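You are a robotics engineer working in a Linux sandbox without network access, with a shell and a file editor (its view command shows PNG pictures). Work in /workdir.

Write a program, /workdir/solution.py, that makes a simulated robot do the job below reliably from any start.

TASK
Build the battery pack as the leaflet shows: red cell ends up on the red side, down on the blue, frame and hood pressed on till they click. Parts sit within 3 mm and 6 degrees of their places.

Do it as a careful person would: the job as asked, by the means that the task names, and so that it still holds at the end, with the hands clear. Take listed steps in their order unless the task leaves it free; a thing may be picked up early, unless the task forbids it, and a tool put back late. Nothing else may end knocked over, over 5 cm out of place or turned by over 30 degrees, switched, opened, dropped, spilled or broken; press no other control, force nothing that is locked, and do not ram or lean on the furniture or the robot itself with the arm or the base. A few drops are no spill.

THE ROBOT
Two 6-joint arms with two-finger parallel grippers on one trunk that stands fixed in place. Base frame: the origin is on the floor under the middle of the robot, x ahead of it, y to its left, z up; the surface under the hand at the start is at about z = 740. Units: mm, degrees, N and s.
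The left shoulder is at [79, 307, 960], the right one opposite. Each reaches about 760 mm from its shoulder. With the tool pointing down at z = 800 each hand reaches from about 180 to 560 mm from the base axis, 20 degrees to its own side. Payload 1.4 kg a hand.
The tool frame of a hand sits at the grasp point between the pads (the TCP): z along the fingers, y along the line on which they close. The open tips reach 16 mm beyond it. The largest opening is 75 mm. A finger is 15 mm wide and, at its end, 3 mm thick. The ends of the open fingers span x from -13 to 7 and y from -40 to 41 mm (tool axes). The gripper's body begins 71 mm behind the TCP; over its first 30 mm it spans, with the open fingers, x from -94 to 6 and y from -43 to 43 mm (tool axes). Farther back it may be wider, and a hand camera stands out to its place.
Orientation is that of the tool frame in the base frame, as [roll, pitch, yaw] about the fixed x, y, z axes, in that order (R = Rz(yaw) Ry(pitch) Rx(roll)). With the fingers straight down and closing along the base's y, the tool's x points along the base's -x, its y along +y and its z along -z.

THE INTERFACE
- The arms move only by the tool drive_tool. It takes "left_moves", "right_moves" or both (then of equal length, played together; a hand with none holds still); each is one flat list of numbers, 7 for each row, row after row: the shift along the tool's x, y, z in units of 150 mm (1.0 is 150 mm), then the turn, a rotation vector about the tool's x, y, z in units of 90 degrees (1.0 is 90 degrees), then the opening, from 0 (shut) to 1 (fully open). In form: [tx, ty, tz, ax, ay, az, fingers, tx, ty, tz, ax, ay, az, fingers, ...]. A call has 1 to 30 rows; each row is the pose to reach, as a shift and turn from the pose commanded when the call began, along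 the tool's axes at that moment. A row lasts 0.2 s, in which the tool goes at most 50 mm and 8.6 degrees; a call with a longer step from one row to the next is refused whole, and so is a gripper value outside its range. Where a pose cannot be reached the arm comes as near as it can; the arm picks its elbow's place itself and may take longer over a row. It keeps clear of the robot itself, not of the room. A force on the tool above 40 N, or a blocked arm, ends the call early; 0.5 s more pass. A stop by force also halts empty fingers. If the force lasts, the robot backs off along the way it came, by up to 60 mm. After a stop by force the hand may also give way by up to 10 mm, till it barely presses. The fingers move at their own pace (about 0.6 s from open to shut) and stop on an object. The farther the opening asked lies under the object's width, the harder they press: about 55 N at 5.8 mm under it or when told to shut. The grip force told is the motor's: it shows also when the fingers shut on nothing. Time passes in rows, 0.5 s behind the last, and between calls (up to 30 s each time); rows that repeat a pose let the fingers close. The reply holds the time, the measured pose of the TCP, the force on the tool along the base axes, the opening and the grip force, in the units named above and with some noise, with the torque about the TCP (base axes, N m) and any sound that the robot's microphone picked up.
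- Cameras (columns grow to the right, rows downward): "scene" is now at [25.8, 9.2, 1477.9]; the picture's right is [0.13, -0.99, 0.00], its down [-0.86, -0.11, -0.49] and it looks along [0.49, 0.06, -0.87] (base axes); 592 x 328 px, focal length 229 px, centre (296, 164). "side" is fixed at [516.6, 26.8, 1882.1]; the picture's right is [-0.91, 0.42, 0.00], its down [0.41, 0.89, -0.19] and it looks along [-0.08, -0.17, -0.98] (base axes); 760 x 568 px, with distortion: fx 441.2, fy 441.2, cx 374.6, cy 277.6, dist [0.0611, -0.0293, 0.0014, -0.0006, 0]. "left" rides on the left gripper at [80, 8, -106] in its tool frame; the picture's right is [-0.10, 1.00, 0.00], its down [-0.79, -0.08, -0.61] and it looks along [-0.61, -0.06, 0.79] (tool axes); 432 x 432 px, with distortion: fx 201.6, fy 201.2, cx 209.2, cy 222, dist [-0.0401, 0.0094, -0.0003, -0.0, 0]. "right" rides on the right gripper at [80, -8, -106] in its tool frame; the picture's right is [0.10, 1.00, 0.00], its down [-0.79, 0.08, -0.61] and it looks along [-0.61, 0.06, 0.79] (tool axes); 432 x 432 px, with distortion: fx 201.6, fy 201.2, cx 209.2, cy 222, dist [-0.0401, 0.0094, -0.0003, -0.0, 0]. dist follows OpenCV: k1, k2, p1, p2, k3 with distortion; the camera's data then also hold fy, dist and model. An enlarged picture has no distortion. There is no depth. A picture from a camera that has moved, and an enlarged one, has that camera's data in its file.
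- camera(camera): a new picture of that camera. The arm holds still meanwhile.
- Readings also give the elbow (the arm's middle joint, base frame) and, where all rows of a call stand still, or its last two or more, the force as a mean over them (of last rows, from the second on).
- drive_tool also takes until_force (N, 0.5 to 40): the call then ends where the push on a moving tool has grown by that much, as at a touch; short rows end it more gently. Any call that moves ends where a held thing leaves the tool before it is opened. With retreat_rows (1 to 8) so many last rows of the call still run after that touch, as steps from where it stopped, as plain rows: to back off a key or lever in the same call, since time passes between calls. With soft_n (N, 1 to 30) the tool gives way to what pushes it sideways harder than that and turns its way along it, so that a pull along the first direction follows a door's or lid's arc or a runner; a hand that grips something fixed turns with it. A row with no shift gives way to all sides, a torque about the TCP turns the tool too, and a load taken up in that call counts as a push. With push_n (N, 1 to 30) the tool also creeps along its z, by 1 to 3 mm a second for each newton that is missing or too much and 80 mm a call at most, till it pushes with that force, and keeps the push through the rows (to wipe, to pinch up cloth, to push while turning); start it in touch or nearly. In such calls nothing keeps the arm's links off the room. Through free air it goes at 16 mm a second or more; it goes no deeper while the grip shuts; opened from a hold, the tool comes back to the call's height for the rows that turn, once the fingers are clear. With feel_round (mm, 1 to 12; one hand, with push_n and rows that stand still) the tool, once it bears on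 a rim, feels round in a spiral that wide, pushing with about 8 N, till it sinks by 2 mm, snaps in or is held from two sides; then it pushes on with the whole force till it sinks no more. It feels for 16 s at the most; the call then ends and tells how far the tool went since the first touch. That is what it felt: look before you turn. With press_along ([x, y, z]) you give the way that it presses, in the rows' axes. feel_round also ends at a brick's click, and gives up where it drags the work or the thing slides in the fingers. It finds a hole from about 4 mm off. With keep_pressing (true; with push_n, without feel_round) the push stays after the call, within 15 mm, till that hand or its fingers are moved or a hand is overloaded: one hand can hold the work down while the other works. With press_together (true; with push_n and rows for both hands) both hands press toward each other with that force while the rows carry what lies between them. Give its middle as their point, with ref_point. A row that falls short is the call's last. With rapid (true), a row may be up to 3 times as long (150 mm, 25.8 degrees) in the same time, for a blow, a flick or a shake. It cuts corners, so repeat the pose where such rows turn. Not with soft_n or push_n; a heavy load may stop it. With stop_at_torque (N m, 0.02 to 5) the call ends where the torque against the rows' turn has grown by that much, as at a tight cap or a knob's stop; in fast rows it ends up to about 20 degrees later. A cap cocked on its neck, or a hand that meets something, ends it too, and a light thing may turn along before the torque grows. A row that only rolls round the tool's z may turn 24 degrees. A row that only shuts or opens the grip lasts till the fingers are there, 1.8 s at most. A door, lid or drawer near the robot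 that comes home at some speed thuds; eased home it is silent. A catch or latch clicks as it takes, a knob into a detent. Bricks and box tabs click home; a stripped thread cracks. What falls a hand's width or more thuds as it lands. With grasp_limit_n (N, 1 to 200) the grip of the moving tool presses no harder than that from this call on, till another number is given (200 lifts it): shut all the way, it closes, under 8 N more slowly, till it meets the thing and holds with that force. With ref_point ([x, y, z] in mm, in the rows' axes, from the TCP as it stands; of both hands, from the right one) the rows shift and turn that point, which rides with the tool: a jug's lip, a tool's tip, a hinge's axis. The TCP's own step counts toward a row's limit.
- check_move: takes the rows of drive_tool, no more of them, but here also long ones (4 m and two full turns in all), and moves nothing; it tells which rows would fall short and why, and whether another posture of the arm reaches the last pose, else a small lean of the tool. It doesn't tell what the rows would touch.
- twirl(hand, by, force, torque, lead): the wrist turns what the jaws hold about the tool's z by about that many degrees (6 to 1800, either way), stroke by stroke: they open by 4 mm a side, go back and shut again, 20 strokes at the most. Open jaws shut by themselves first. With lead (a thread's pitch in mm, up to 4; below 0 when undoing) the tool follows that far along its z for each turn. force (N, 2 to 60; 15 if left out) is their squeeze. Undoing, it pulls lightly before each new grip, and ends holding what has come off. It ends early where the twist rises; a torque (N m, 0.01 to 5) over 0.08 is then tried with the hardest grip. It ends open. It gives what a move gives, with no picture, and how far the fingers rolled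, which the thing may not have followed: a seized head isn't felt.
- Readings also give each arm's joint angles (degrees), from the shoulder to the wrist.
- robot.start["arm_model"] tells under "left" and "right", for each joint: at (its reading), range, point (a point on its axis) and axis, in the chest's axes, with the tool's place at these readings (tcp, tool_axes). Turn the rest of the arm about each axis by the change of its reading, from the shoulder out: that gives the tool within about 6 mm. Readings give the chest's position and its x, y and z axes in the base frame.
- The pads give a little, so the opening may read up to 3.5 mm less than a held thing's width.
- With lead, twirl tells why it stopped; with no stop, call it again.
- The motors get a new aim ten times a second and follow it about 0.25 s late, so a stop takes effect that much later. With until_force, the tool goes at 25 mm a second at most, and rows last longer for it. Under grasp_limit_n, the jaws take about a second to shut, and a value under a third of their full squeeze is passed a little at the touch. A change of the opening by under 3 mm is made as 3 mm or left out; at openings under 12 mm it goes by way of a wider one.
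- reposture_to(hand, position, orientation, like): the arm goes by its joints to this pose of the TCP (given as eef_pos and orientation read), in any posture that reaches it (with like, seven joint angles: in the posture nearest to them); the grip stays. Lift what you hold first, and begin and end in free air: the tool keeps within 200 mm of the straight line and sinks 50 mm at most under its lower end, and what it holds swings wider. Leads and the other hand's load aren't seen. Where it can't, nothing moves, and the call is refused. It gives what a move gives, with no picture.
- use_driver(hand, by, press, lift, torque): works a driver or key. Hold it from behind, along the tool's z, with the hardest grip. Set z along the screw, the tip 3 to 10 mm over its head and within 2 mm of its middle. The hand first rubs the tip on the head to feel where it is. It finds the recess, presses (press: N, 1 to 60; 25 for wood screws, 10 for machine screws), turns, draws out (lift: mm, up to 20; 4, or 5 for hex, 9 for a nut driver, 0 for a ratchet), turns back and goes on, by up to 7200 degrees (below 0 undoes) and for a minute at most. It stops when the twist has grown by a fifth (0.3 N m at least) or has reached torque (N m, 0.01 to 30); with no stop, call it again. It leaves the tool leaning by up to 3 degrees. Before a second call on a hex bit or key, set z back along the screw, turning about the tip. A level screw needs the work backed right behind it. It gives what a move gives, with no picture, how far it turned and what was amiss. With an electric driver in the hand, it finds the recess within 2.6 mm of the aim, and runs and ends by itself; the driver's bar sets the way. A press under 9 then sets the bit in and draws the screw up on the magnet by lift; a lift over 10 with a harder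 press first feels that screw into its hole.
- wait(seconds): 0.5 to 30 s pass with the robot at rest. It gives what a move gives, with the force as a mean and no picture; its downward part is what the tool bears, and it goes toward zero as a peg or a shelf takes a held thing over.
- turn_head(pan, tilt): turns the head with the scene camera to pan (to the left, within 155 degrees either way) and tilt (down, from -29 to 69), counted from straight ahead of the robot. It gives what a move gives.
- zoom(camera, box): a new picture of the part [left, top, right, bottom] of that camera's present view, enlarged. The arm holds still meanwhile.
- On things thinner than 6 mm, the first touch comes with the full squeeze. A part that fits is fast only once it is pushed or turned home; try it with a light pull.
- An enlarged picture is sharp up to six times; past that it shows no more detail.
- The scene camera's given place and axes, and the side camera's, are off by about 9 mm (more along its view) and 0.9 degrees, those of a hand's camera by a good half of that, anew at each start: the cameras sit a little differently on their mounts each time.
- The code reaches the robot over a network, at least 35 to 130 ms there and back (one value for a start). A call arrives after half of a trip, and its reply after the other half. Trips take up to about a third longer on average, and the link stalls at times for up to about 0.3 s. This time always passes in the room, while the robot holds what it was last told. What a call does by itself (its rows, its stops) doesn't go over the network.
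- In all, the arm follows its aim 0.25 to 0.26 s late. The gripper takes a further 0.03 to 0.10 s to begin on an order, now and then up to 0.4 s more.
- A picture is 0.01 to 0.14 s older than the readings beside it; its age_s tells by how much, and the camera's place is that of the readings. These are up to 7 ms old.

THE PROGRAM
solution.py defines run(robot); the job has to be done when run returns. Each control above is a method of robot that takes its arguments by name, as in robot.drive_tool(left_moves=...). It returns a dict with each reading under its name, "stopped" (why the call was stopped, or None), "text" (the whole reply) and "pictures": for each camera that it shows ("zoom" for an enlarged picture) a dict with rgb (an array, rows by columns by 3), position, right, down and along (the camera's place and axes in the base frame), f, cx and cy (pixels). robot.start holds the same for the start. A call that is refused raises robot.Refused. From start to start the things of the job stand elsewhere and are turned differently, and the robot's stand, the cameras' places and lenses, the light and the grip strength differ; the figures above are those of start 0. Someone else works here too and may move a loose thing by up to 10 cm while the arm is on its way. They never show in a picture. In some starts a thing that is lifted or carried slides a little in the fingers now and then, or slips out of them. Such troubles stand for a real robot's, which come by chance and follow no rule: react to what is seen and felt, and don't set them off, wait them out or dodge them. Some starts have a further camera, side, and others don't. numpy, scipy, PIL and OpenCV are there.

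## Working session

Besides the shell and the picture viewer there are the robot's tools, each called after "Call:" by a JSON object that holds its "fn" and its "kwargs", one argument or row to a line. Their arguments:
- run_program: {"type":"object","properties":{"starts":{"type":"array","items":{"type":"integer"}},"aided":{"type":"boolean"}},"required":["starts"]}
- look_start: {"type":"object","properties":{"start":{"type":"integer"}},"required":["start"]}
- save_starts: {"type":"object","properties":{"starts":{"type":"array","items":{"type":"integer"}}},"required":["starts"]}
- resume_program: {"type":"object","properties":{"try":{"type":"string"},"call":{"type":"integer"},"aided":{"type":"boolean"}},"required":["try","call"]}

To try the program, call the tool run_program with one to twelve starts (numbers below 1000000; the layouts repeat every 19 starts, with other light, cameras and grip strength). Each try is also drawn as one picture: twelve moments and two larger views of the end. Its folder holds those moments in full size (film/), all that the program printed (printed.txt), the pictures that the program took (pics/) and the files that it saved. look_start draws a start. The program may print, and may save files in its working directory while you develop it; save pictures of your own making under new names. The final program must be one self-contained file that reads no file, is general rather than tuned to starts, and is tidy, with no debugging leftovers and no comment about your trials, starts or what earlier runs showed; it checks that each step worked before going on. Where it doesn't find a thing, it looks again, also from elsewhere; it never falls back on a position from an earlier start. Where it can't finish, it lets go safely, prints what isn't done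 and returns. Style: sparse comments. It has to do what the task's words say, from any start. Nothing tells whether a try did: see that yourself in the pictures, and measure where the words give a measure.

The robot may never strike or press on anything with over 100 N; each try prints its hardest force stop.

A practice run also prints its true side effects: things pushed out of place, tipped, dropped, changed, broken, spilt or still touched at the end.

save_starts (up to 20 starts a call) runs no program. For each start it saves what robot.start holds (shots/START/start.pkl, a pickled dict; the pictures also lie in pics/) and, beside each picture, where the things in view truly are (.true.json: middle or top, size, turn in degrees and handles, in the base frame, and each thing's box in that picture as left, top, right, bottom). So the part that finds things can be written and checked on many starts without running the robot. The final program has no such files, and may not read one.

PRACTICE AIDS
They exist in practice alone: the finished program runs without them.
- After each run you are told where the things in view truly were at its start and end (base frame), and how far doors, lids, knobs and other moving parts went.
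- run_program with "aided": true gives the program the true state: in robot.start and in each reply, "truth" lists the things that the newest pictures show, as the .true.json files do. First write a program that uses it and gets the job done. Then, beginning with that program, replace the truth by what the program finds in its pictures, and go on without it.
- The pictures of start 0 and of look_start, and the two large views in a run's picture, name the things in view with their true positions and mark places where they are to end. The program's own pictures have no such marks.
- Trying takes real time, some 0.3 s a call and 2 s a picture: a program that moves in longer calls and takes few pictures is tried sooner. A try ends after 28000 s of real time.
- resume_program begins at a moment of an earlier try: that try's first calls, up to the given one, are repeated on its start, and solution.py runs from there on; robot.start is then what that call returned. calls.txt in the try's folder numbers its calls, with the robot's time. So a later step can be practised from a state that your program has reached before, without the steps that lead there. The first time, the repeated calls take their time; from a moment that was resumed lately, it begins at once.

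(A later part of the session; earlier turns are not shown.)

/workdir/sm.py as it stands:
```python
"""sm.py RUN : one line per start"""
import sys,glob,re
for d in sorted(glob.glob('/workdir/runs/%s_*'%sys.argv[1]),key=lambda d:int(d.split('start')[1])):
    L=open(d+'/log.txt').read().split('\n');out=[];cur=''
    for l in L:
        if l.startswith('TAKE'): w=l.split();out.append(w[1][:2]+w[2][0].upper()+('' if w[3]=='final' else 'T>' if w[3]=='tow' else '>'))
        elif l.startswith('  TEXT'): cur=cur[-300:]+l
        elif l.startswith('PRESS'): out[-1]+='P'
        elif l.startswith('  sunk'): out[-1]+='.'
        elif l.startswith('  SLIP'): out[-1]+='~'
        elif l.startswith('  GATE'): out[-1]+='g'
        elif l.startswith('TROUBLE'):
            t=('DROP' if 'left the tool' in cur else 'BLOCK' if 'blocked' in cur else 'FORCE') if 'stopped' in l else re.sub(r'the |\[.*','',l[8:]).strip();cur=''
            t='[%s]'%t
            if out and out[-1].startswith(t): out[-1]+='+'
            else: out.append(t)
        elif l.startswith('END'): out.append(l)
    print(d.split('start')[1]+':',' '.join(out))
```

```bash
cd /workdir; cat job.py
```

```text
from eyes import *  #dev

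WITHIN = dict(plus=1.1, minus=1.1, frame=.9, red=.7, blue=.7, board=.9, hood=.8)
# Where the fingertips press on a part: height over its underside, and their opening.
PRESSES = dict(plus=(70, 6), minus=(70, 6), frame=(12, 23), red=(8, 70), blue=(8, 70), board=(18.8, 3), hood=(83, 60))
SNAPPING = ('frame', 'hood')
PATIENCE = 14


def force_drop(job, hop, seat):  #dev
    arm, rng = hop.arm, np.random.default_rng(int(abs(job.base.T[0, 3] * 1000)) + len(job.todo))  #dev
    goal = (job.base.T @ shift(0, 0, HEIGHTS[arm.held.kind][0] - HEIGHTS[arm.held.kind][2]) @ inv(job.base.T) if hop.final else shift(0, 0, LIFT)) @ hop.target @ arm.hold  #dev
    path = job.path(arm, goal); k = max(2, int(len(path) * rng.uniform(*DROPAT)))  #dev
    qs = path[:k] - arm.offset; step = max(1, len(qs) // 8); arm.sweep(path[:max(1, k - 3 * step)])  #dev
    log('FORCED DROP at', arm.tcp[:3, 3])  #dev
    arm.drive(list(qs[max(1, k - 3 * step)::step]) + [qs[-1]] * 2, arm.width + 9); arm.width = 0  #dev
    raise Trouble('forced drop')  #dev
class Job(Workplace):
    def __init__(self, robot):
        super().__init__(robot)
        self.heard, self.setbacks = 0, 0

    def servo(self, arm, goal, point, look, within, height, turn, tries=4):
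        """Look and correct till the tool's point stands within so many mm of its place in goal()."""
        for attempt in range(tries + 1):
            look()
            error = apply(goal(), point()) - apply(arm.tcp, point())
            twisted = norm(untwist(inv(arm.tcp) @ goal())[3:])
            log('   servo', error, twisted)  #dev
            if norm(error[:2]) < within * (1 + .1 * attempt) and abs(error[2]) < 1.3 * height and twisted < 1.7 * turn:
                return
            if attempt >= 2 and norm(error) > 8:
                raise Trouble('something is in the way of the %s hand' % arm.name)
            if attempt < tries:
                arm.nudge(goal(), point(), height, turn)

    def check_hold(self, arm):
        if not any(self.observe(arm, [arm.held], doubt)[0] for doubt in (6, 16)) and arm.hop.final:
            raise Trouble('the %s does not sit in the fingers' % NAMES[arm.held.kind])

    def gone(self, thing):
        if thing.rough is not None:
            self.refuted.append(Thing(thing.kind, thing.rough))
            self.refuted += [self.refuted[-1].reversed()] if thing.kind in CELLS else []
        return Trouble('the %s is not where it was' % NAMES[thing.kind])

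    def inspect(self, arm, thing):
        """Look at a thing on the bench from some way off; tells whether that could be done."""
        T = self.overlook(arm, thing.centre)
        if T is not None:
            self.travel(arm, T, 75)
            if thing.kind == 'hood':
                self.find_handle(arm, thing)
            if not self.observe(arm, [thing], 18)[0]:
                raise self.gone(thing)
        return T is not None

    def take(self, thing, hop):
        arm = hop.arm
        log('TAKE', thing.kind, arm.name, 'final' if hop.final else 'tow' if hop.tow else 'stage', 'q', ik(arm.foot, hop.source @ hop.grip)[0], 'cost', hop.cost, now)  #dev
        turn = inv(thing.T) @ hop.source
        inspected = thing.kind == 'hood' and thing.rough is None

        def goal(up, out=1):
            return shift(0, 0, up) @ thing.T @ turn @ shift(*hop.entry * out) @ hop.grip

        def look(doubt=3):
            if not any(self.observe(arm, [thing], within)[0] for within in (doubt, 2 * doubt + 3)):
                if not inspected or doubt > 9 and arm.has_in_view(thing):
                    raise self.gone(thing)
        self.travel(arm, goal(LIFT), hop.gap)
        look(12 if inspected else 18)
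        for up in (22, 0) if hop.entry.any() else (22,):
            arm.glide(goal(up), 6)
            self.servo(arm, lambda: goal(up), lambda: PAD[1], look, 2, 3, 1.5)
        arm.hop = hop
        arm.glide(goal(0, 0), 4)
        self.servo(arm, lambda: goal(0, 0), lambda: PAD[1], lambda: self.observe(arm, [thing], 3),
                   1.4, .7 if thing.kind == 'frame' else 1.3, 1.2)
        thing.T = hop.source = thing.T @ turn
        arm.hold = inv(thing.T) @ arm.tcp
        arm.set_fingers(0)
        log('  gripped', arm.width, hop.width)  #dev
        if not -min(4, hop.width * .45) < arm.width - hop.width + 1 < 4 + 2 * hop.tow:
            raise Trouble('the fingers missed the %s' % NAMES[thing.kind])
        arm.held, arm.hold, arm.gripped = thing, drooped(arm.hold) if hop.tow else inv(thing.T) @ arm.tcp, arm.width
        self.forget(HOLD, (2, 2, 2, 2, 3, 2))
        arm.rise(LIFT)
        if not hop.tow:
            self.check_hold(arm)

    def rake(self, thing, arm, T, way):
        """Draw a flat part that lies out of the fingers' reach toward the arm."""
        log('TAKE', thing.kind, arm.name, 'rake', 'q', ik(arm.foot, T)[0], apply(inv(thing.T) @ T, (5.3, 0, 16)), now)  #dev
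        T = inv(thing.T) @ T

        def goal(up):
            return shift(0, 0, up) @ thing.T @ T
        self.travel(arm, goal(40), 0)
        if not self.observe(arm, [thing], 18)[0]:
            raise self.gone(thing)
        for up in (16, 3):
            arm.glide(goal(up), 4)
            self.servo(arm, lambda: goal(up), lambda: PAD[1], lambda: self.observe(arm, [thing], 3), 1.5, 2, 1.5)
        for stroke in (0, 1):
            arm.glide(shift(*way * stroke) @ goal(0), 3, free=False, press=1.5)
        arm.rise(40)
        self.survey()

    def watch(self, arm, height):
        """Bring the arm to where its camera sees the top of the pack; gives the arm, or None."""
        T = self.beside(arm, self.vantage, apply(self.base.T, (0, 0, height)))
        if T is None:
            return None
        if norm(T[:3, 3] - arm.tcp[:3, 3]) > 40:
            self.move(arm, T, 75)
            log('WATCH', inv(self.base.T) @ arm.tcp @ arm.mount[:, 3], arm.q)  #dev
        return arm if self.observe(arm, [self.base], 14)[0] else None

    def look_at_pack(self, arm, watcher, doubt=3):
        base, held = self.observe(arm, [self.base, arm.held], doubt) if arm.held.kind != 'hood' else (False, False)
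        if not held:
            self.check_hold(arm)
        if not (watcher and all(self.observe(watcher, [self.base, arm.held], doubt)) or base):
            if doubt > 14:
                raise Trouble('the base is not seen')
            self.look_at_pack(arm, watcher, 20)

    def let_go(self, arm, opening):
        hop, arm.held, arm.hop = arm.hop, None, None
        arm.set_fingers(opening)
        if hop.entry.any():
            arm.glide(arm.tcp @ shift(*hop.grip[:3, :3].T @ hop.entry), 4, free=False)
        arm.rise(30)

    def set_down(self, arm, target):
        thing = arm.held
        if arm.hop.tow:
            return self.end_tow(arm, target)
        self.travel(arm, shift(0, 0, LIFT) @ target @ arm.hold)
        if arm.hold is not arm.hop.grip:
            self.observe(arm, [thing], 8)
        arm.glide(shift(0, 0, 8) @ target @ arm.hold, 6)
        arm.glide(shift(0, 0, -3) @ target @ arm.hold, 2, free=False)
        arm.push(1, inv(arm.hold)[:3, 3])
        self.carry_on()
        log('  down', untwist(inv(target) @ thing.T), arm.width)  #dev
        thing.T = shift(*(thing.T - target)[:2, 3], 0) @ target
        self.let_go(arm, arm.hop.gap)
        self.observe(arm, [thing], 10)

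    def end_tow(self, arm, target):
        """The hood hangs askew: ease the grip when its low edge touches, and lay it down."""
        T = target @ arm.hop.grip
        low = apply(T @ inv(arm.hold), grid(*arm.held.shape.boxes[-1].T))[:, 2].min()
        self.travel(arm, shift(0, 0, LIFT) @ T)
        arm.glide(shift(0, 0, np.clip(TABLE - low - 4, 0, 30)) @ T, 4, free=False)
        arm.held.T, arm.held = target, None
        arm.set_fingers(arm.width + 6)
        arm.glide(T, 3, free=False)
        self.let_go(arm, arm.hop.gap)

    def engaged(self, arm):
        """Whether the held part has entered the pack's guides. Drawn out again, it might lift the base with it."""
        (_, mouth, release), seat = HEIGHTS[arm.held.kind], self.todo[0][1]
        place = (inv(self.base.T) @ arm.tcp @ inv(arm.hold))[:3, 3]
        return place[2] < release + min((mouth - release) * .55, 8) and norm(place[:2] - seat[:2, 3]) < 8

    def release(self, arm):
        self.loose.remove(arm.held)
        self.placed.append(arm.held)
        self.let_go(arm, arm.width + 8)

    def insert(self, thing, hop, seat):
        arm, (hover, mouth, release) = hop.arm, HEIGHTS[thing.kind]
        within_pack = inv(self.base.T) @ hop.target
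        cell = thing.kind in CELLS
        aside = np.array([np.sign(seat[0, 3]) * 2.5 * cell, 0])

        def goal(z, off):
            return self.base.T @ shift(*off, z - release) @ within_pack @ arm.hold

        def point():
            return inv(arm.hold)[:3, 3]

        def height():
            return apply(inv(self.base.T) @ arm.tcp, point())[2]

        def poised(off):
            return shift(*arm.downhill(point())[0] * -np.clip(height() - mouth, 2.5, 4.5)) @ goal(mouth, off)

        def look(doubt=3):
            self.look_at_pack(arm, watcher, doubt)

        def is_in():
            look()
            log('  inserted', untwist(inv(self.base.T @ within_pack) @ thing.T), arm.force)  #dev
            return self.engaged(arm)
        drift = arm.bias - arm.trusted
        if norm(jacobian(arm.reach(goal(hover, aside))[0])[:3] @ drift[:6] + drift[6:]) > 10:
            self.distrust(arm)
        log('INSERT', thing.kind, 'q', ik(arm.foot, goal(mouth, aside))[0], now)  #dev
        self.travel(arm, goal(hover, aside))
        self.seating, self.heard = thing, self.clicks()
        watcher = None if cell else self.watch(self.other(arm), mouth)
        look(14)
        last = goal(release, (0, 0))[None]
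        if arm.reach(last)[1][0] < 2 or self.clearance(arm, last, np.array([arm.width + 4]), thing, False)[0] < -2.5:
            raise Trouble('the %s has shifted too far in the fingers' % NAMES[thing.kind])
        for z in (hover - 3, mouth + 11) if hover - mouth > 20 else ():
            arm.glide(goal(z, aside), 5, free=z > mouth + 11)
            self.servo(arm, lambda: goal(z, aside), point, look, 1.8, 2.5, .8, 0 if cell and z < hover - 3 else 3)
        for off in ((0, 0), (0, 0), (.7, 0), (-.7, 0), (0, .7), (0, -.7)):
            arm.glide(poised(off), 3)
            self.servo(arm, lambda: poised(off), point, look, WITHIN[thing.kind], 1.2, .6, 7)
            arm.sink(point(), height() - mouth + 3)
            log('  sunk', height() - mouth)  #dev
            if mouth - release > 10:
                arm.glide(goal(release, off), 3, free=False)
            for force in (1, 2.5):
                if height() > release + 2:
                    arm.push(force, point())
            if is_in():
                self.release(arm)
                return self.settle(watcher or arm)
            arm.glide(goal(mouth + 7, off), 4, free=False)
            look()
        raise Trouble('the %s does not go in' % NAMES[thing.kind])

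    def misfit(self, arm, thing, seat):
        """Pose of a part against its seat, or None if it is not seen there."""
        thing.T, most = self.base.T @ seat, HEIGHTS[thing.kind][1] - seat[2, 3] + 2
        view = arm.look(self.frame_points([self.base, thing], 8))
        self.locate(arm, view, self.base, 5)
        seen, quality, _ = self.find(arm, view, thing, 2.5, [[shift(0, 0, z) @ thing.T for z in np.arange(0, most, 2.5)]])
        n = snap('seated', view, [(thing.shape, seen, self.occluders(arm, view, thing))])  #dev
        error = untwist(inv(thing.T) @ view.cam @ seen)
        log('  seated', n, thing.kind, quality, error)  #dev
        return error if quality > .35 else None

    def press(self, thing, proud, forces):
        """Press on a part with the fingertips, with these forces in turn till it clicks; gives the arm that did it."""
        top, width = PRESSES[thing.kind]
        yaw = np.arctan2(self.base.T[1, 0], self.base.T[0, 0]) / DEG
        swings = range(-60, 61, 10) if thing.kind in CELLS else (0,) if thing.kind in BARS else (-10, 0, 10)
        cost, arm, T = self.fingertips(thing, apply(thing.T, (0, 0, top + proud)), yaw + np.array(swings), width)
        if np.isinf(cost):
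            raise Trouble('no hand reaches the %s to press it' % NAMES[thing.kind])
        T = inv(self.base.T) @ T

        def goal(up):
            return self.base.T @ shift(0, 0, up) @ T

        def look(doubt=3):
            self.observe(arm, [self.base], doubt)
        log('PRESS', thing.kind, arm.name, ik(arm.foot, goal(0))[0], now)  #dev
        thing.T = shift(0, 0, proud) @ thing.T
        self.travel(arm, goal(25), width)
        look(8)
        arm.glide(goal(6), 4)
        self.servo(arm, lambda: goal(6), lambda: PAD[1], look, 2, 2.5, 1.5, 3)
        arm.glide(goal(0), 3, free=False)
        for force in forces:
            if self.clicks() == self.heard:
                try:
                    arm.push(force, PAD[1])
                except Trouble:
                    break
        arm.rise(27)
        return arm

    def clicks(self):
        return sum(arm.clicks for arm in self.arms)

    def settle(self, eye):
        """Press the part that was let go over the pack home where it needs that, and see that it sits."""
        thing, seat = self.seating, self.todo[0][1]
        for attempt in range(5):
            error = self.misfit(eye, thing, seat)
            if error is None:
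                break
            if abs(error[2]) < 1.8 and (thing.kind not in SNAPPING or self.clicks() > self.heard or attempt > 2 and error[2] < .8):
                if thing.kind in CELLS or thing.kind == 'frame':
                    self.base.shape = self.base.shape.joined(thing.shape, seat[:3, 3])
                    self.placed.remove(thing)
                self.seating = None
                self.todo.pop(0)
                return
            if attempt == 4:
                break
            forces = (2, 18, 25) if attempt == 0 else (2, 25 + 3.5 * attempt)
            eye = self.press(thing, max(error[2], 0), forces if thing.kind in SNAPPING else (3 + 2 * attempt,))
            if thing.kind not in CELLS:
                eye = self.watch(self.other(eye), HEIGHTS[thing.kind][1]) or self.watch(eye, HEIGHTS[thing.kind][1]) or eye
        raise Trouble('the %s does not sit in its place' % NAMES[thing.kind])

    def choose(self, kind, seat):
        """The part to fetch next and its first carry."""
        if not any(t.kind == kind for t in self.loose):
            self.search_by_hand(kind)
        things = [t for t in self.loose if t.kind == kind]
        if not things:
            raise Trouble('the %s is not seen' % NAMES[kind])
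        for depth, self.daring in ((0, 0), (2, 0), (2, 3.5)):
            hops = [(t, self.plan(t, seat, depth)) for t in things]
            hops = [(t, hop) for t, hop in hops if hop]
            if hops:
                return min(hops, key=lambda c: c[1].cost + 1.5 * c[1].arm.parked)
        return things[0], None

    def step(self):
        """One carry toward the next seat."""
        kind, seat = self.todo[0]
        thing, hop = self.choose(kind, seat)
        if thing.rough is not None and (kind == 'hood' or not hop):
            self.inspect(hop.arm if hop else self.arms[int(thing.T[1, 3] < 0)], thing)
            thing, hop = self.choose(kind, seat)
        if kind in FLAT and lean(thing.T) < 15 and not (hop and hop.arm.reach(hop.source @ hop.grip)[0][2] > 40):
            raking = self.raking(thing)
            if raking:
                return self.rake(thing, *raking)
        if not hop:
            raise Trouble('no grip reaches the %s' % NAMES[kind])
        self.take(thing, hop)
        if DROP.get(kind, 0) > 0 and not hop.tow and len(self.todo) not in DROPPED:  #dev
            DROP[kind] -= 1; DROPPED.append(len(self.todo)); force_drop(self, hop, seat)  #dev
        if hop.final:
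            self.insert(thing, hop, seat)
        else:
            self.set_down(hop.arm, hop.target)
            if hop.tow:
                self.survey()

    def withdraw(self):
        """Lift the hands clear, put down what they hold, and park them."""
        for arm in self.arms:
            if arm.held and arm.width < .5 * arm.gripped:
                self.loose.remove(arm.held)
                self.placed += [arm.held] if self.seating else []
                arm.held = None
            if arm.held and self.seating and self.engaged(arm):
                self.release(arm)
            elif arm.hop and not arm.held:
                self.let_go(arm, arm.hop.gap)
            elif self.base and not arm.parked and arm.tcp[2, 3] < TABLE + 190:
                arm.rise(35)
        for arm in sorted(self.arms, key=lambda each: not each.held):
            if arm.held:
                self.seating = None
                self.set_down(arm, self.way_down(arm))
            self.park(arm)

    def regroup(self):
        """From any state: hands out of the way, and a fresh look at everything."""
        self.withdraw()
        self.survey()
        if not self.base:
            raise Trouble('the base is not seen')
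        for arm in self.arms:
            if not (arm.calibrated and self.sighted):
                self.calibrate(arm)
        if not self.sighted:
            raise Trouble('the hand cameras do not see the base')
        if self.seating:
            kind, eye = self.seating.kind, self.arms[((self.base.T[1, 3] > 0) + self.setbacks) % 2]
            if self.missing(kind) and self.setbacks == 3:
                self.search_by_hand(kind)
            if self.missing(kind):
                return self.settle(self.watch(eye, HEIGHTS[kind][1]) or eye)
            self.placed.remove(self.seating)
            self.seating = None

    def build(self):
        skipped, self.todo = self.todo[:SKIP], self.todo[SKIP:]  #dev
        if FROM:  #dev
            S = Survey(View(stitch(*pickle.load(open('/workdir/runs/%s/survey0.pkl' % FROM, 'rb')))))  #dev
            self.bench_map = S.bench; self.base, self.walls, self.bench = S.find_base(), S.walls, cv2.convexHull(S.xy[S.bench].astype(np.float32))  #dev
        for kind, seat in skipped:  #dev
            if kind in CELLS or kind == 'frame': self.base.shape = self.base.shape.joined(SHAPES[kind], seat[:3, 3])  #dev
            else: self.placed.append(Thing(kind, self.base.T @ seat))  #dev
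        if ONLY: self.todo.sort(key=lambda s: s[0] not in ONLY)  #dev
        lost, moves = True, 0
        while self.todo and moves < PATIENCE:
            left = len(self.todo)
            if left <= STOP: break  #dev
            try:
                if lost:
                    self.regroup()
                lost = False
                if len(self.todo) == left:
                    self.step()
                if ONLY and self.missing(ONLY[0]) is False and 'stage' in open('log.txt').read(): break  #dev
            except Exception as trouble:
                print('Setback:', trouble)
                log('TROUBLE', trouble, now, '' if isinstance(trouble, Trouble) else traceback.format_exc())  #dev
                lost, self.setbacks = True, self.setbacks + 1
                for arm in self.arms:
                    arm.shunned += [] if arm.parked else [arm.tcp]
                if ONLY and self.setbacks > 4: break  #dev
            moves += 1
            if len(self.todo) < left:
                moves, self.setbacks, self.refuted = 0, 0, []
                for arm in self.arms:
                    arm.shunned = []
        for _ in range(3):
            try:
                self.withdraw()
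                break
            except Exception as trouble:
                print('Setback:', trouble)
        log('END', len(self.todo), now, time.time() - T0)  #dev
        print('Not done: ' + ', '.join(NAMES[kind] for kind, _ in self.todo) if self.todo else 'The pack is built.')


def run(robot):
    Job(robot).build()
```

```bash
cd /workdir; cat eyes.py
```

```text
from arm import *  #dev

PARK = np.array([85, -10, 80, 75, 0, 0.])
# What the filter estimates: each arm's bias, the places of the base and of a loose thing, and the seat of a part in the fingers.
BIAS, BASE, LOOSE, HOLD = np.arange(18).reshape(2, 9), np.arange(18, 21), np.arange(21, 24), np.arange(24, 30)


def bias_doubt():
    """Covariance of an arm's bias. Hand down in front of the shoulder, the readings are right to some millimetres."""
    spread = np.diag([.7, 1.2, 1.2, 3.5, 2, 3, 4, 4, 2.5])
    spread[6:] -= jacobian(np.array([0, 25, 75, 80, 0, 0.]))[:3] @ spread[:6]
    return spread @ spread.T


def tipping(pivot, axis, angle):
    """Covariance of a pose that may be tipped by about that angle about an axis through the pivot."""
    way = np.r_[np.cross(pivot, axis) * DEG, axis] * angle
    return np.outer(way, way)


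class Workplace(Planner):
    """Keeps the planner's knowledge up to date from the cameras."""

    def __init__(self, robot):
        super().__init__()
        self.robot, self.arms = robot, [Arm(robot, 'left'), Arm(robot, 'right')]
        self.todo, self.seating, self.refuted = list(SEATS), None, []
        self.pairs, self.sighted, self.bench_map = {}, False, None
        self.doubt = block_diag(bias_doubt(), bias_doubt(), np.diag(np.r_[20, 20, 2, np.zeros(9)] ** 2))

    def other(self, arm):
        return self.arms[arm is self.arms[0]]

    def travel(self, arm, goal, opening=None):
        self.park(self.other(arm))
        self.move(arm, goal, opening)

    def beside(self, arm, plan, *args):
        """Plan for one arm with the other one's hand in the way."""
        other = self.other(arm)
        self.hands = [] if other.parked else [Thing('hand', other.tcp, gripper_shape(other.width, True))]
        self.hands += [Thing(other.held.kind, other.tcp @ inv(other.hold))] if other.held else []
        result, self.hands = plan(arm, *args), []
        return result

    def move(self, arm, goal, opening=None):
        for _ in range(2):
            if arm.unsure:
                arm.jump(arm.q)
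            path = self.beside(arm, self.path, goal)
            if path is None:
                raise Trouble('there is no clear way for the %s arm' % arm.name)
            arm.sweep(path, opening)
            if not arm.unsure:
                return

    def park(self, arm):
        if not arm.parked:
            q = PARK * (arm.side, 1, 1, 1, 1, 1)
            if self.base:
                self.move(arm, fk(arm.foot, q))
            else:
                arm.jump(q)
            arm.parked = True

    def head_view(self, pan, tilt):
        self.robot.turn_head(pan=pan, tilt=tilt)
        full = self.robot.camera(camera='scene')['pictures']['scene']
        view = View(full)
        uv = view.pixel(apply(inv(view.cam), grid((160, 870), (-660, 730), (TABLE, TABLE + 75))))
        lo, hi, size = np.maximum(uv.min(0), 0), np.minimum(uv.max(0), view.size), view.size * view.f / 800
        count = np.ceil((hi - lo - 6) / (size - 6)).astype(int)
        corners = grid(*(np.linspace(lo[i], hi[i] - size[i], count[i]) for i in (0, 1)), 0)[:, :2]
        tiles = [self.robot.zoom(camera='scene', box=np.r_[c, c + size].tolist())['pictures']['zoom'] for c in corners]
        pickle.dump((full, tiles), open('survey%d.pkl' % len(glob.glob('survey*')), 'wb'))  #dev
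        log('  truth', len(glob.glob('survey*')) - 1, truths(self.robot.camera(camera='scene')))  #dev
        return View(stitch(full, tiles))

    def survey(self):
        """Find the base and all parts that are not yet in the pack."""
        for arm in self.arms:
            self.park(arm)
            self.distrust(arm)
        kinds, best = [kind for kind, _ in self.todo] + ['holder'], []
        for pan, tilt in ((0, 55), (20, 62), (-20, 48)):
            survey = Survey(self.head_view(pan, tilt))
            if not self.base:
                self.base = survey.find_base()
                if not self.base:
                    continue
                self.walls, self.bench_map = survey.walls, survey.bench
                self.bench = cv2.convexHull(survey.xy[survey.bench].astype(np.float32))
            back = self.base.rough @ inv(self.base.T)
            pack = [Thing(t.kind, back @ t.T, t.shape) for t in [self.base] + self.placed]
            best = max(best, survey.find_parts(kinds, pack, self.refuted), key=len)
            if len(best) >= len(kinds) - bool(self.seating):
                break
        self.loose = best
        if HIDE: self.loose = [t for t in best if t.kind not in HIDE]  #dev
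        self.share_cells()
        if self.base:
            self.align()
        log('survey', [(t.kind, np.round(t.centre).astype(int).tolist(), int(lean(t.T))) for t in self.loose])  #dev

    def share_cells(self):
        """The cells are all alike: one that lies, or stands the wrong way up, goes to the row that lacks one."""
        lacking, spare = [kind for kind, _ in self.todo if kind in CELLS], []
        for cell in [t for t in self.loose if t.kind in CELLS]:
            if cell.kind in lacking and lean(cell.T) < 45:
                lacking.remove(cell.kind)
            else:
                spare.append(cell)
        for cell, kind in zip(spare, lacking):
            if cell.kind != kind:
                self.loose[self.loose.index(cell)] = cell.reversed()

    def missing(self, kind):
        """Whether the bench shows fewer parts of this sort than the pack still needs."""
        return sum(family(t.kind) == family(kind) for t in self.loose) < sum(family(k) == family(kind) for k, _ in self.todo)

    def search_by_hand(self, kind):
        """Look over the bench with the hand cameras for a part that the head camera does not show."""
        self.refuted = []
        for arm in self.arms:
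            for azimuth in (-40 * arm.side, 10 * arm.side):
                if self.missing(kind):
                    self.travel(arm, pose(tool(azimuth, 0), arm.origin + rz(azimuth) @ (350, 0, -10)), 75)
                    survey = Survey(arm.wide_view(), self.bench_map)
                    for thing in survey.find_parts([kind], [self.base] + self.placed + self.loose + self.walls, least=1.45):
                        thing.rough = None
                        self.loose.append(thing)
                        log('  found by hand', thing.kind, thing.centre, lean(thing.T), thing.note)  #dev
                    self.share_cells()

    def align(self):
        """Correct what the head camera saw by what the hand cameras have seen since."""
        self.pairs['base'] = (self.base.rough[:2, 3], self.base.T[:2, 3])
        head, hand = np.moveaxis(list(self.pairs.values()), 1, 0)

        def kernel(a, b):
            return 25 ** 2 + (a - head[0]) @ (b - head[0]).T * .02 ** 2
        weights = np.linalg.solve(kernel(head, head) + 9 * np.eye(len(head)), hand - head)
        for thing in self.loose + self.walls:
            if thing.rough is not None:
                thing.T = shift(*(kernel(thing.rough[None, :2, 3], head) @ weights)[0], 0) @ thing.rough

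    def occluders(self, arm, view, thing):
        eye, far = inv(view.cam), norm(thing.centre - view.cam[:3, 3]) + 80
        out = [(t.shape, eye @ t.T) for t in [self.base] + self.placed + self.loose
               if t is not thing and norm(t.centre - view.cam[:3, 3]) < far]
        return out + [(gripper_shape(each.width, each is not arm), eye @ each.tcp) for each in self.arms
                      if each is arm or not each.parked]

    @staticmethod
    def frame_points(things, margin):
        corners = np.vstack([apply(t.T, t.shape.corners() * ((.65, .7, 1) if t.kind == 'base' else 1)) for t in things])
        return (corners[:, None] + margin * np.r_[np.eye(3), -np.eye(3)]).reshape(-1, 3)

    def find(self, arm, view, thing, doubt, choices):
        """Fit a thing that lies within doubt mm of a pose in one of these lists; gives its pose in the camera's frame."""
        others, eye = self.occluders(arm, view, thing), inv(view.cam)
        middle = apply(eye, thing.centre)
        way, pixels, best = middle / norm(middle), view.f / norm(middle), (None, -1, None)
        spread = np.r_[[max(doubt, 3)] * 3, [2.5 if doubt > 5 or thing is arm.held else 1.5] * 3]
        for poses in choices:
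            poses = [eye @ T for T in poses]
            if doubt > 5:
                rolls = (0, -3, 3) if doubt > 15 else (0,)
                poses = [shift(*way * d) @ twist(np.r_[0, 0, 0, way * roll]) @ T for T in poses for roll in rolls
                         for d in np.linspace(-doubt, doubt, 5 if doubt > 15 else 3) * .7]
            T = slide(view, thing.shape, poses, doubt * pixels, others)
            fit = refine(view, thing.shape, T, spread, others, (9, 6, 4, 3) if doubt > 5 else (6, 4, 3))
            best = max(best, fit, key=lambda c: c[1])
            if best[1] > .66:
                return best
        for step in np.r_[np.eye(3), -np.eye(3)] * 7 if doubt > 5 else ():
            best = max(best, refine(view, thing.shape, best[0] @ shift(*step), spread, others, (6, 4, 3)), key=lambda c: c[1])
        return best

    @staticmethod
    def swung(arm, thing):
        """Lists of poses to try for a thing: as it is known, then turned ever farther about the fingers or on the bench."""
        pivot = apply(arm.tcp, (0, 0, 11)) if thing is arm.held else thing.centre

        def turned(axis, angles):
            return [shift(*pivot) @ twist(np.r_[0, 0, 0, axis * a]) @ shift(*-pivot) @ thing.T for a in angles]
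        choices = [[thing.T]]
        if thing.kind != 'base' and (thing.kind not in CELLS or thing is not arm.held and lean(thing.T) > 30):
            choices += [turned(thing.T[:3, 2] if thing is arm.held else np.eye(3)[2], (a, -a)) for a in (6, 12, 18, 24)]
        if thing is arm.held:
            choices += [turned(arm.tcp[:3, 1], (a, -a)) for a in (7, 14, 22, 30)]
        return choices

    def find_handle(self, arm, hood):
        """From afar the hood's two ends look alike: turn it about if the handle shows at the other one."""
        view = arm.look(self.frame_points([hood], 25))
        seen = self.find(arm, view, hood, 18, self.swung(arm, hood))[0]
        turn = shift(0, 0, 41.5) @ twist(np.r_[0, 0, 0, 180 * hood.T[2, :3]]) @ shift(0, 0, -41.5)
        others = self.occluders(arm, view, hood)
        shown = [refine(view, HANDLE, T, (2, 2, 2, .3, .3, .3), others + [(hood.shape, T)], (5, 3))[1] or .4 for T in (seen, seen @ turn)]
        log('  handle', snap('handle', view, [(hood.shape, seen)]), shown)  #dev
        if shown[1] > shown[0] + .05:
            hood.T = hood.T @ turn
            hood.rough = None if hood.rough is None else hood.rough @ turn

    def carry_on(self):
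        for arm in self.arms:
            if arm.held:
                arm.held.T = arm.tcp @ inv(arm.hold)

    def observe(self, arm, things, doubt):
        """Take a picture of these things, which lie within doubt mm of their known places; tells which were seen."""
        self.carry_on()
        view = arm.look(self.frame_points(things, max(doubt, 4)))
        self.carry_on()
        return [self.locate(arm, view, thing, doubt if thing is things[0] else min(doubt, 6)) for thing in things]

    def locate(self, arm, view, thing, doubt):
        seen, quality, information = self.find(arm, view, thing, doubt, self.swung(arm, thing)[:None if doubt > 5 else 1])
        n = snap(thing.kind, view, [(thing.shape, seen, self.occluders(arm, view, thing))])  #dev
        log('  see', n, arm.name[0], thing.kind, 'q', quality, 'moved', untwist(inv(thing.T) @ view.cam @ seen))  #dev
        rough = thing.rough
        if quality < (.6 if thing.kind in CELLS else .42 if thing.kind == 'hood' else .5):
            return False
        place, sharp = view.cam @ seen, quality > .66
        if sharp and thing in self.loose and not any(each.held is thing for each in self.arms):
            propped = apply(place, thing.middle)[2] - thing.centre[2] > 9 or lean(place @ inv(thing.T)) > 8
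            if propped or not self.learn(arm, thing, seen, information, 25):
                log('  PROPPED')  #dev
                thing.T, thing.rough = place, None
                return True
        elif not self.learn(arm, thing, seen, information):
            if not (sharp and thing is self.base and doubt > 5):
                return False
            self.distrust(arm, bias_doubt())
            if not self.learn(arm, thing, seen, information):
                return False
        view.cam = arm.tcp @ arm.mount
        self.carry_on()
        log('      offset', arm.bias, 'at', thing.T[:3, 3], 'left', untwist(inv(thing.T) @ view.cam @ seen), level=2)  #dev
        if thing is self.base and quality > .62:
            arm.trusted, self.sighted = arm.bias, True
        if thing is not self.base and rough is not None:
            if norm(thing.T[:2, 3] - rough[:2, 3] - self.base.T[:2, 3] + self.base.rough[:2, 3]) < 25:
                self.pairs[len(self.pairs)] = (rough[:2, 3], thing.T[:2, 3])
            thing.rough = None
        self.align()
        return True

    def distrust(self, arm, more=0):
        """Fall back on the bias that the last good look at the base gave."""
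        slots = BIAS[self.arms.index(arm)]
        log('  distrust', arm.name, arm.bias - arm.trusted, np.any(more))  #dev
        self.doubt[np.ix_(slots, slots)] += np.diag(arm.bias - arm.trusted) ** 2 + more
        arm.bias = arm.trusted

    def forget(self, slots, spread):
        self.doubt[slots], self.doubt[:, slots] = 0, 0
        self.doubt[slots, slots] = np.square(spread)

    @staticmethod
    def edge_on(thing, eye):
        """Seen nearly edge on, a flat part may seem tipped about its near edge; gives the covariance of that."""
        x, _, z = thing.shape.boxes[0][1]
        return tipping((x * np.sign(eye[0]), 0, z), (0, 1, 0), 7 * ramp((eye[2] - z) / norm(eye[:2]), .5, .25))

    @staticmethod
    def wobble(thing):
        """Covariance of how a loose thing rests; a cell may lean in the holder."""
        pivot, angle = ((0, 0, 62), 2.5) if thing.kind in CELLS and lean(thing.T) < 30 else (thing.middle, .5)
        up = np.r_[thing.T[2, :3], 0, 0, 0]
        return sum(tipping(pivot, axis, angle) for axis in thing.T[:2, :3]) + np.outer(up, up) * .5 ** 2

    def learn(self, arm, thing, seen, information, gate=60):
        """Kalman step from the pose of a thing in the arm's camera."""
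        holder = next((each for each in self.arms if each.held is thing), None)
        self.forget(LOOSE, (50, 50, 30))
        for each, joints in zip(self.arms, BIAS[:, :6]):
            moved, each.seen_at = np.abs(each.q - each.seen_at), each.q
            self.doubt[joints, joints] += .03 ** 2
            if moved.max() > .03:
                self.doubt[joints, joints] += (.05 + np.minimum(moved, .5) * (.3, .1, .1, .15, .2, .2)) ** 2
                self.doubt[joints, joints] += min(.005 * norm(moved), .35) ** 2
                self.doubt[HOLD, HOLD] += np.square([.3, .15, .3, .5, .8, .5]) * bool(each.held)

        def tcp(each, x):
            more = x[BIAS[self.arms.index(each)]]
            return fk(each.foot + more[6:], each.q + each.offset + more[:6])

        def slid(T, x):
            return pose(rz(x[2]), T[:3, 3] + (x[0], x[1], 0)) @ pose(T[:3, :3])

        def hold(x):
            return holder.hold @ shift(0, 0, 11) @ twist(x[HOLD]) @ shift(0, 0, -11)

        def miss(x):
            place = tcp(holder, x) @ inv(hold(x)) if holder else slid(thing.T, x[BASE if thing is self.base else LOOSE])
            return untwist(inv(place) @ tcp(arm, x) @ arm.mount @ seen)
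        unit = np.eye(len(self.doubt))
        error = miss(unit[0] * 0)
        J = np.array([miss(step) - error for step in unit * .01]).T * 100
        ray = np.r_[inv(seen)[:3, 3] - thing.middle, 0, 0, 0]
        noise = np.linalg.inv(information) + np.diag([.15, .15, .15, .2, .2, .2]) ** 2 + np.outer(ray, ray) * .005 ** 2
        if holder is arm and thing.kind in FLAT:
            noise += self.edge_on(thing, inv(seen)[:3, 3])
        elif holder is arm and thing.kind == 'hood':
            noise += np.diag([1, .3, 3, .5, .5, 2.5]) ** 2  # its walls' inner edges show through
        elif not holder and thing is not self.base:
            noise += self.wobble(thing)
        S = np.linalg.inv(J @ self.doubt @ J.T + noise)
        if holder and error @ S @ error > 25:
            log('  SLIP', error @ S @ error)  #dev
            self.forget(HOLD, (8, 1, 8, 1.5, 15, 1.5) if thing.kind == 'hood' else (8, 2, 8, 8, 15, 8))
            S = np.linalg.inv(J @ self.doubt @ J.T + noise)
        log('      chi', error @ S @ error, level=2)  #dev
        if error @ S @ error > gate:
            log('  GATE', error @ S @ error)  #dev
            return False
        gain = self.doubt @ J.T @ S
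        x, keep = -gain @ error, unit - gain @ J
        self.doubt = keep @ self.doubt @ keep.T + gain @ noise @ gain.T
        if thing is not self.base and not holder:
            thing.T = slid(thing.T, x[LOOSE])
        if holder:
            holder.hold = hold(x)
        for each, slots in zip(self.arms, BIAS):
            each.bias = each.bias + x[slots]
        before, self.base.T = self.base.T, slid(self.base.T, x[BASE])
        for part in self.placed:
            part.T = self.base.T @ inv(before) @ part.T
        return True

    def calibrate(self, arm):
        """Find the camera's mount from the fingers, then the joint offsets from views of the base."""
        for x, y, z in ((290, 310, 190), (270, 200, 200), (300, 380, 210)):
            if not arm.calibrated:
                self.travel(arm, pose(tool(0, -12), (x, y * arm.side, TABLE + z)), 55)
                arm.find_mount()
        seen = 0
        for how in ((0, 15, 0), (-25, 30, 25), (25, 30, -25), (0, 35, 0), (10, 5, 0)):
            T = self.overlook(arm, self.base.centre, *how)
            if seen < 3 and T is not None:
                self.travel(arm, T)
                seen += self.observe(arm, [self.base], 20 if seen else 45)[0]
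        if not arm.calibrated:
            raise Trouble('the %s camera does not see its fingers' % arm.name)
```

```bash
cd /workdir; cat arm.py; python3 sm.py 038
```

```text
from plan import *  #dev
from trace_ import *  #dev

PLAY = np.array([.3, .5, .5, .6, .35, .3])  # degrees by which a joint trails its command
WEIGHTS = dict(plus=.68, minus=.68, frame=.3, red=.3, blue=.3, board=.2, hood=1.2)


class Trouble(Exception):
    """A step went wrong and has to be begun again."""


class Arm:
    """One arm. Its joints and its foot truly lie off from the readings by a bias that the pictures teach."""

    def __init__(self, robot, name):
        self.robot, self.name, self.side = robot, name, 1 if name == 'left' else -1
        self.origin = np.array([60, 300 * self.side, 960.])
        self.bias, self.trusted, self.lead = np.zeros(9), np.zeros(9), np.array([-PLAY, PLAY])
        self.held, self.hold, self.hop, self.gripped, self.clicks = None, None, None, 0, 0
        self.note(robot.start)
        self.aim, self.opening, self.unsure, self.seen_at, self.shunned = self.q, 75., True, self.q, []
        if name not in robot.start.get('pictures', {}): robot.start.setdefault('pictures', {}).update(robot.camera(camera=name)['pictures'])  #dev
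        self.lens = robot.start['pictures'][name]
        self.mount = inv(self.tcp) @ camera_pose(self.lens)
        self.hand, self.calibrated, self.parked = Hand(self.mount), False, False

    def note(self, reply):
        turn = Rotation.from_euler('xyz', reply[self.name + '_orientation'], degrees=True)
        self.q = ik(self.origin, pose(turn.as_matrix(), reply[self.name + '_eef_pos']))[0]
        self.width = reply[self.name + '_width']
        self.force = np.array(reply.get(self.name + '_mean force', reply[self.name + '_ft_force']))
        self.reply = reply

    @property
    def offset(self):
        return self.bias[:6]

    @property
    def foot(self):
        return self.origin + self.bias[6:]

    @property
    def tcp(self):
        return fk(self.foot, self.q + self.offset)

    def azimuth(self, point):
        return np.arctan2(point[1] - self.foot[1], point[0] - self.foot[0]) / DEG

    def reach(self, T):
        q, room = ik(self.foot, T)
        read = q - self.offset
        bend = np.maximum(read[..., 2] - 13.76, 0) * DEG
        return q, np.minimum(np.minimum(room, 516 * (1 - np.cos(bend / 2)) + 3),
                             2 * np.minimum(read - JOINT_LOW, JOINT_HIGH - read).min(-1))

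    def jump(self, q):
        """Go by the joints, which also settles where the arm is commanded to be."""
        T = fk(self.origin, q)
        angles = Rotation.from_matrix(T[:3, :3]).as_euler('xyz', degrees=True)
        self.note(self.robot.reposture_to(hand=self.name, position=T[:3, 3].tolist(), orientation=angles.tolist(),
                                          like=list(self.reply[self.name + '_joint angles'])))
        self.aim, self.unsure = q, False

    def drive(self, aims, opening=None):
        """Command these joint angles, one row each."""
        self.opening = self.opening if opening is None else float(np.clip(opening, 0, 75))
        pending, calls, last = list(aims)[::-1], [], self.aim
        while pending:
            step = untwist(inv(fk(0, last)) @ fk(0, pending[-1]))
            if norm(step[:3]) > 47 or norm(step[3:]) > 7.6:
                pending.append((last + pending[-1]) / 2)
                continue
            if not calls or len(calls[-1]) == 30 or norm(calls[-1][-1][1][3:]) > 82:
                calls.append([])
                back = inv(fk(0, last))
            last = pending.pop()
            calls[-1].append((last, untwist(back @ fk(0, last))))
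        for rows in calls:
            moves = [np.r_[move / ((150,) * 3 + (90,) * 3), self.opening / 75] for _, move in rows]
            self.note(self.robot.drive_tool(**{self.name + '_moves': np.concatenate(moves).tolist()}))
            self.aim, self.parked = rows[-1][0], False
            self.clicks += bool(re.search('heard:.*(snap|click)', self.reply['text']))
            extra(self.reply)  #dev
            if self.reply['stopped'] or re.search('out of reach|leant', self.reply['text']):
                self.aim, self.unsure = self.q, True
                raise Trouble('the %s arm %s' % (self.name, 'was stopped' if self.reply['stopped'] else 'fell short'))

    def give(self, force, point, q=None):
        """How far the command must lie beyond the joints for the tool's point to push with that force."""
        return jacobian(self.q + self.offset if q is None else q, point)[:3].T @ force / STIFFNESS

    def follow(self, qs, opening=None, free=True, press=0):
        """Move through these true postures, leading each joint by its play, and bear down with so many newtons."""
        sag = self.give((0, 0, -press), PAD[1], qs[-1])
        if self.held:
            sag = self.give((0, 0, WEIGHTS[self.held.kind]), apply(inv(self.hold), self.held.middle), qs[-1])
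        qs = np.array(qs) - self.offset
        still = np.abs(qs - self.q).max(0) < .05
        lead, last, aims = np.clip(self.aim - self.q - sag, *self.lead), self.q, []
        lead[2:4] = self.lead[:, 2:4].mean(0)
        for q in qs:
            moving = (np.abs(q - last) > .004) & ~still
            lead = np.where(moving, np.where(q > last, self.lead[1], self.lead[0]), lead)
            aims.append(np.where(still, self.q, q) + lead + sag)
            last = q
        before = self.q
        self.drive(aims + aims[-1:], opening)
        lag = self.aim - self.q - sag
        self.unsure |= free and bool((np.abs(lag - lead)[~still] > 1.3).any())
        if free and not self.unsure:
            for way, known in zip((-1, 1), self.lead):
                sure = (lead == known) & ~still
                known[sure] += ((lag - known) * np.where(np.abs(self.q - before) < .1, .7, .3))[sure]
                known[:] = way * np.clip(way * known, -.3, 1.5)
        log('    mv', self.name[0], 'dq', last - before, 'err', self.q - last, 'lag', lag, level=2)  #dev
        log('    LAG', self.side, *(self.q), *np.sign(lead - self.lead.mean(0)) * ~still, *lag, *(last - before), int(free), int(bool(self.held)))  #dev

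    def glide(self, T, pace=8, **how):
        """Straight to T, gently at both ends; pace is in mm or twice degrees for a row."""
        start = self.tcp
        step = untwist(inv(start) @ T)
        t = np.linspace(0, 1, 4 + int(1.5 * max(norm(step[:3]), 2 * norm(step[3:])) / pace))[1:]
        qs, room = ik(self.foot, np.array([start @ twist(step * k) for k in t * t * (3 - 2 * t)]))
        if room.min() < -3:
            raise Trouble('a pose is out of the reach of the %s arm' % self.name)
        self.follow(qs, **how)

    def rise(self, up):
        """Straight up or, at full stretch, up and toward the shoulder."""
        inward = (self.foot - self.tcp[:3, 3]) * (1, 1, 0)
        for back in (0, .3, .6, 1.2):
            T = shift(*(inward * back / norm(inward) + (0, 0, 1)) * up) @ self.tcp
            if self.reach(T)[1] > min(self.reach(self.tcp)[1] - .5, 2):
                return self.glide(T, 5.5, free=False)

    def sweep(self, qs, opening=None):
        """Along a planned path, gently at both ends."""
        qs = np.r_[[self.q + self.offset], qs]
        Ts = np.array([fk(0, q) for q in qs])
        far = np.maximum(norm(np.diff(Ts[:, :3, 3], axis=0)), 5 * np.abs(np.diff(qs, axis=0)).max(1))
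        far = np.r_[0, np.cumsum(far)]
        t = np.linspace(0, 1, 5 + int(far[-1] / (18 if self.held else 24)))[1:]
        at = far[-1] * t * t * (3 - 2 * t)
        self.follow(np.array([np.interp(at, far, joint) for joint in qs.T]).T, opening)

    def nudge(self, T, point, height, turn):
        """Bring a point of the tool to its place in T with as few joints as the leeway in height and turn allows."""
        q = self.q + self.offset
        now, goal = self.tcp @ shift(*point), T @ shift(*point)
        wanted = np.r_[goal[:3, 3] - now[:3, 3], now[:3, :3] @ untwist(inv(now) @ goal)[3:]]
        leeway = np.array([.25, .25, height, turn, turn, turn])
        J = jacobian(q, point) / leeway[:, None]
        for joints in ([4, 5], [2, 4, 5], [1, 2, 4, 5], [1, 2, 3, 4, 5], [0, 1, 2, 4, 5], [0, 1, 2, 3, 4, 5]):
            step = np.zeros(6)
            step[joints] = np.linalg.lstsq(J[:, joints], wanted / leeway, rcond=1e-4)[0]
            if np.abs(J @ step - wanted / leeway).max() < 1:
                break
        if np.abs(step).max() > 4:
            return self.glide(T, 4)
        self.follow([q + step * k for k in (.1, .4, .8, 1)])

    def downhill(self, point):
        """Shift of a point of the tool for each mm that the shoulder alone lowers it, and the degrees that takes."""
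        way = jacobian(self.q + self.offset, point)[:3, 1]
        return way / -way[2], 1 / -way[2]

    def sink(self, point, depth):
        """Lower a point with the shoulder alone, as the wrist sticks and jumps."""
        step = np.eye(6)[1] * self.downhill(point)[1] * depth
        self.follow([self.q + self.offset + step * k for k in np.linspace(0, 1, 6)[1:]], free=False)

    def push(self, force, point):
        """Press down with a point of the tool, beyond the joints' play, and ease off again."""
        per_newton = self.give((.08 * (force > 8), 0, -1), point)
        play = np.where(per_newton > 0, self.lead[1], self.lead[0]) * np.minimum(np.abs(per_newton) / .15, 1)
        ramp = np.r_[force * np.array([.1, .3, .55, .8, 1, 1, 1, 1]), np.minimum(force, (force * .6, force * .3, 1))]
        start = apply(self.tcp, point)  #dev
        self.drive([self.q + play + per_newton * f for f in ramp])
        self.drive([self.q] * 2)
        log('    push', force, 'moved', apply(self.tcp, point) - start, 'clicks', self.clicks)  #dev

    def set_fingers(self, opening):
        self.drive([self.aim] * 4, opening)

    def zoom(self, box):
        view = View(self.robot.zoom(camera=self.name, box=[float(v) for v in box])['pictures']['zoom'])
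        view.cam = self.tcp @ self.mount
        return view

    def wide_view(self):
        size = min(self.lens['rgb'].shape[:2]) - 12
        boxes = [(6, 6, size + 6, size + 6)] + [(x, y, x + 150, y + 150) for x, y, _ in grid(*[np.linspace(6, size - 144, 3)] * 2, 0)]
        full, *tiles = [self.robot.zoom(camera=self.name, box=[float(v) for v in box])['pictures']['zoom'] for box in boxes]
        view = View(stitch(full, tiles))
        view.cam = self.tcp @ self.mount
        pickle.dump(view.rgb, open('wide%d.pkl' % len(glob.glob('wide*')), 'wb')); snap('wide', view, [])  #dev
        return view

    def pixels(self, points):
        X = apply(inv(self.tcp @ self.mount), points)
        return X[:, :2] / np.maximum(X[:, 2:], 20) * self.lens['f'] + (self.lens['cx'], self.lens['cy'])

    def has_in_view(self, thing):
        uv = self.pixels(apply(thing.T, thing.shape.corners()))
        return ((uv > 0) & (uv < self.lens['rgb'].shape[1::-1])).all(1).mean() > .7

    def look(self, points):
        """An enlarged picture that holds these points of the room."""
        uv, size = self.pixels(points), np.array(self.lens['rgb'].shape[1::-1])
        lo, hi = np.clip(uv.min(0), 0, size), np.clip(uv.max(0), 0, size)
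        side = np.clip((hi - lo).max() + 8, 76, size.min() - 60)
        corner = np.clip((lo + hi - side) / 2, 0, size - side)
        return self.zoom(np.r_[corner, corner + side])

    def find_mount(self):
        """Where the camera truly sits, from how it sees the fingers."""
        self.set_fingers(55)
        centre = np.array([self.lens['cx'], self.lens['cy']])
        view = self.zoom(np.r_[centre - (75, 55), centre + (75, 95)])
        shape, T = finger_outline(self.width), inv(self.mount)
        guess = slide(view, shape, [shift(0, 0, z) @ T for z in range(-18, 19, 3)], 70)
        T, quality, _ = refine(view, shape, guess, (6, 6, 6, .5, .5, .5), reach=(8, 5, 3, 3), prior=T)
        log('mount', self.name, untwist(self.mount @ T), quality)  #dev
        snap('mount', view, [(shape, T)])  #dev
        if quality > .55:
            self.mount, self.calibrated = inv(T), True
            self.hand = Hand(self.mount)
        return self.calibrated
58: miL. miL. miL. plL. plL. plL. frL.P blR. reL. boR. hoR.P END 0 [801.3] 518.25
59: miR. miR. miL. plR. plL. plL. frR.P blR. reR. boR> boR. hoR.P END 0 [920.5] 590.90
60: miR. miR. miR. plR. plR. plR. frR.P blR. reR. boR. hoR [something is in way of right hand] hoR [something is in way of right hand] hoR> hoR.P END 0 [901.9] 592.39
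62: miL. miL. miL. plL. plL. plL. frL.PP blR> blL. reR>g [red bus bar is not where it was] reR> reL. boL. hoR.P END 0 [1028.3] 661.89
64: miL. miL~. miL. plL. plR. plR. frR.P blR. reR> reL. boR [circuit board is not where it was] boL. hoRT> hoR.P END 0 [972.4] 626.45
65: miR. miR. miL. plR. plR. plL. frR.P blR. reR> reR. boR> boR [DROP] boR. hoR> hoR.P END 0 [1012.5] 647.69
66: miL. miL. miL. plL. plL. plL. frL.P blL. reL. boL. hoR> [something is in way of right hand] hoR> hoL [something is in way of left hand] hoL.P END 0 [960.7] 626.74
67: miR. miR. miR. plR. plL...... [cell with its red end up does not go in] plR. plL.. frR.P blR. reR. boR. hoRT> hoR.~P END 0 [1142.6] 756.05
69: miL. miL. miL. plL. plR. plL. frR.P blR. reR> reR. boR> boR. hoRT> hoL.P END 0 [998.2] 648.84
70: miR. miR. miR. plR. plR. plR. frR.P blR. reR> reR. boR. [no grip reaches hood] hoR [DROP] [hood is not seen]+++++++++++ END 1 [1601.1] 1229.37
76: miR. miR. miL. plL. plL. plR. frL~. [frame does not sit in its place]+P++++P++++P++++ END 5 [1033.6] 697.83
144: miR. miR. miL. plL. plR. plL. frR.P blR> blR. reR> reR> reR. boR> boR. hoR.PP END 0 [1092.5] 674.06
```

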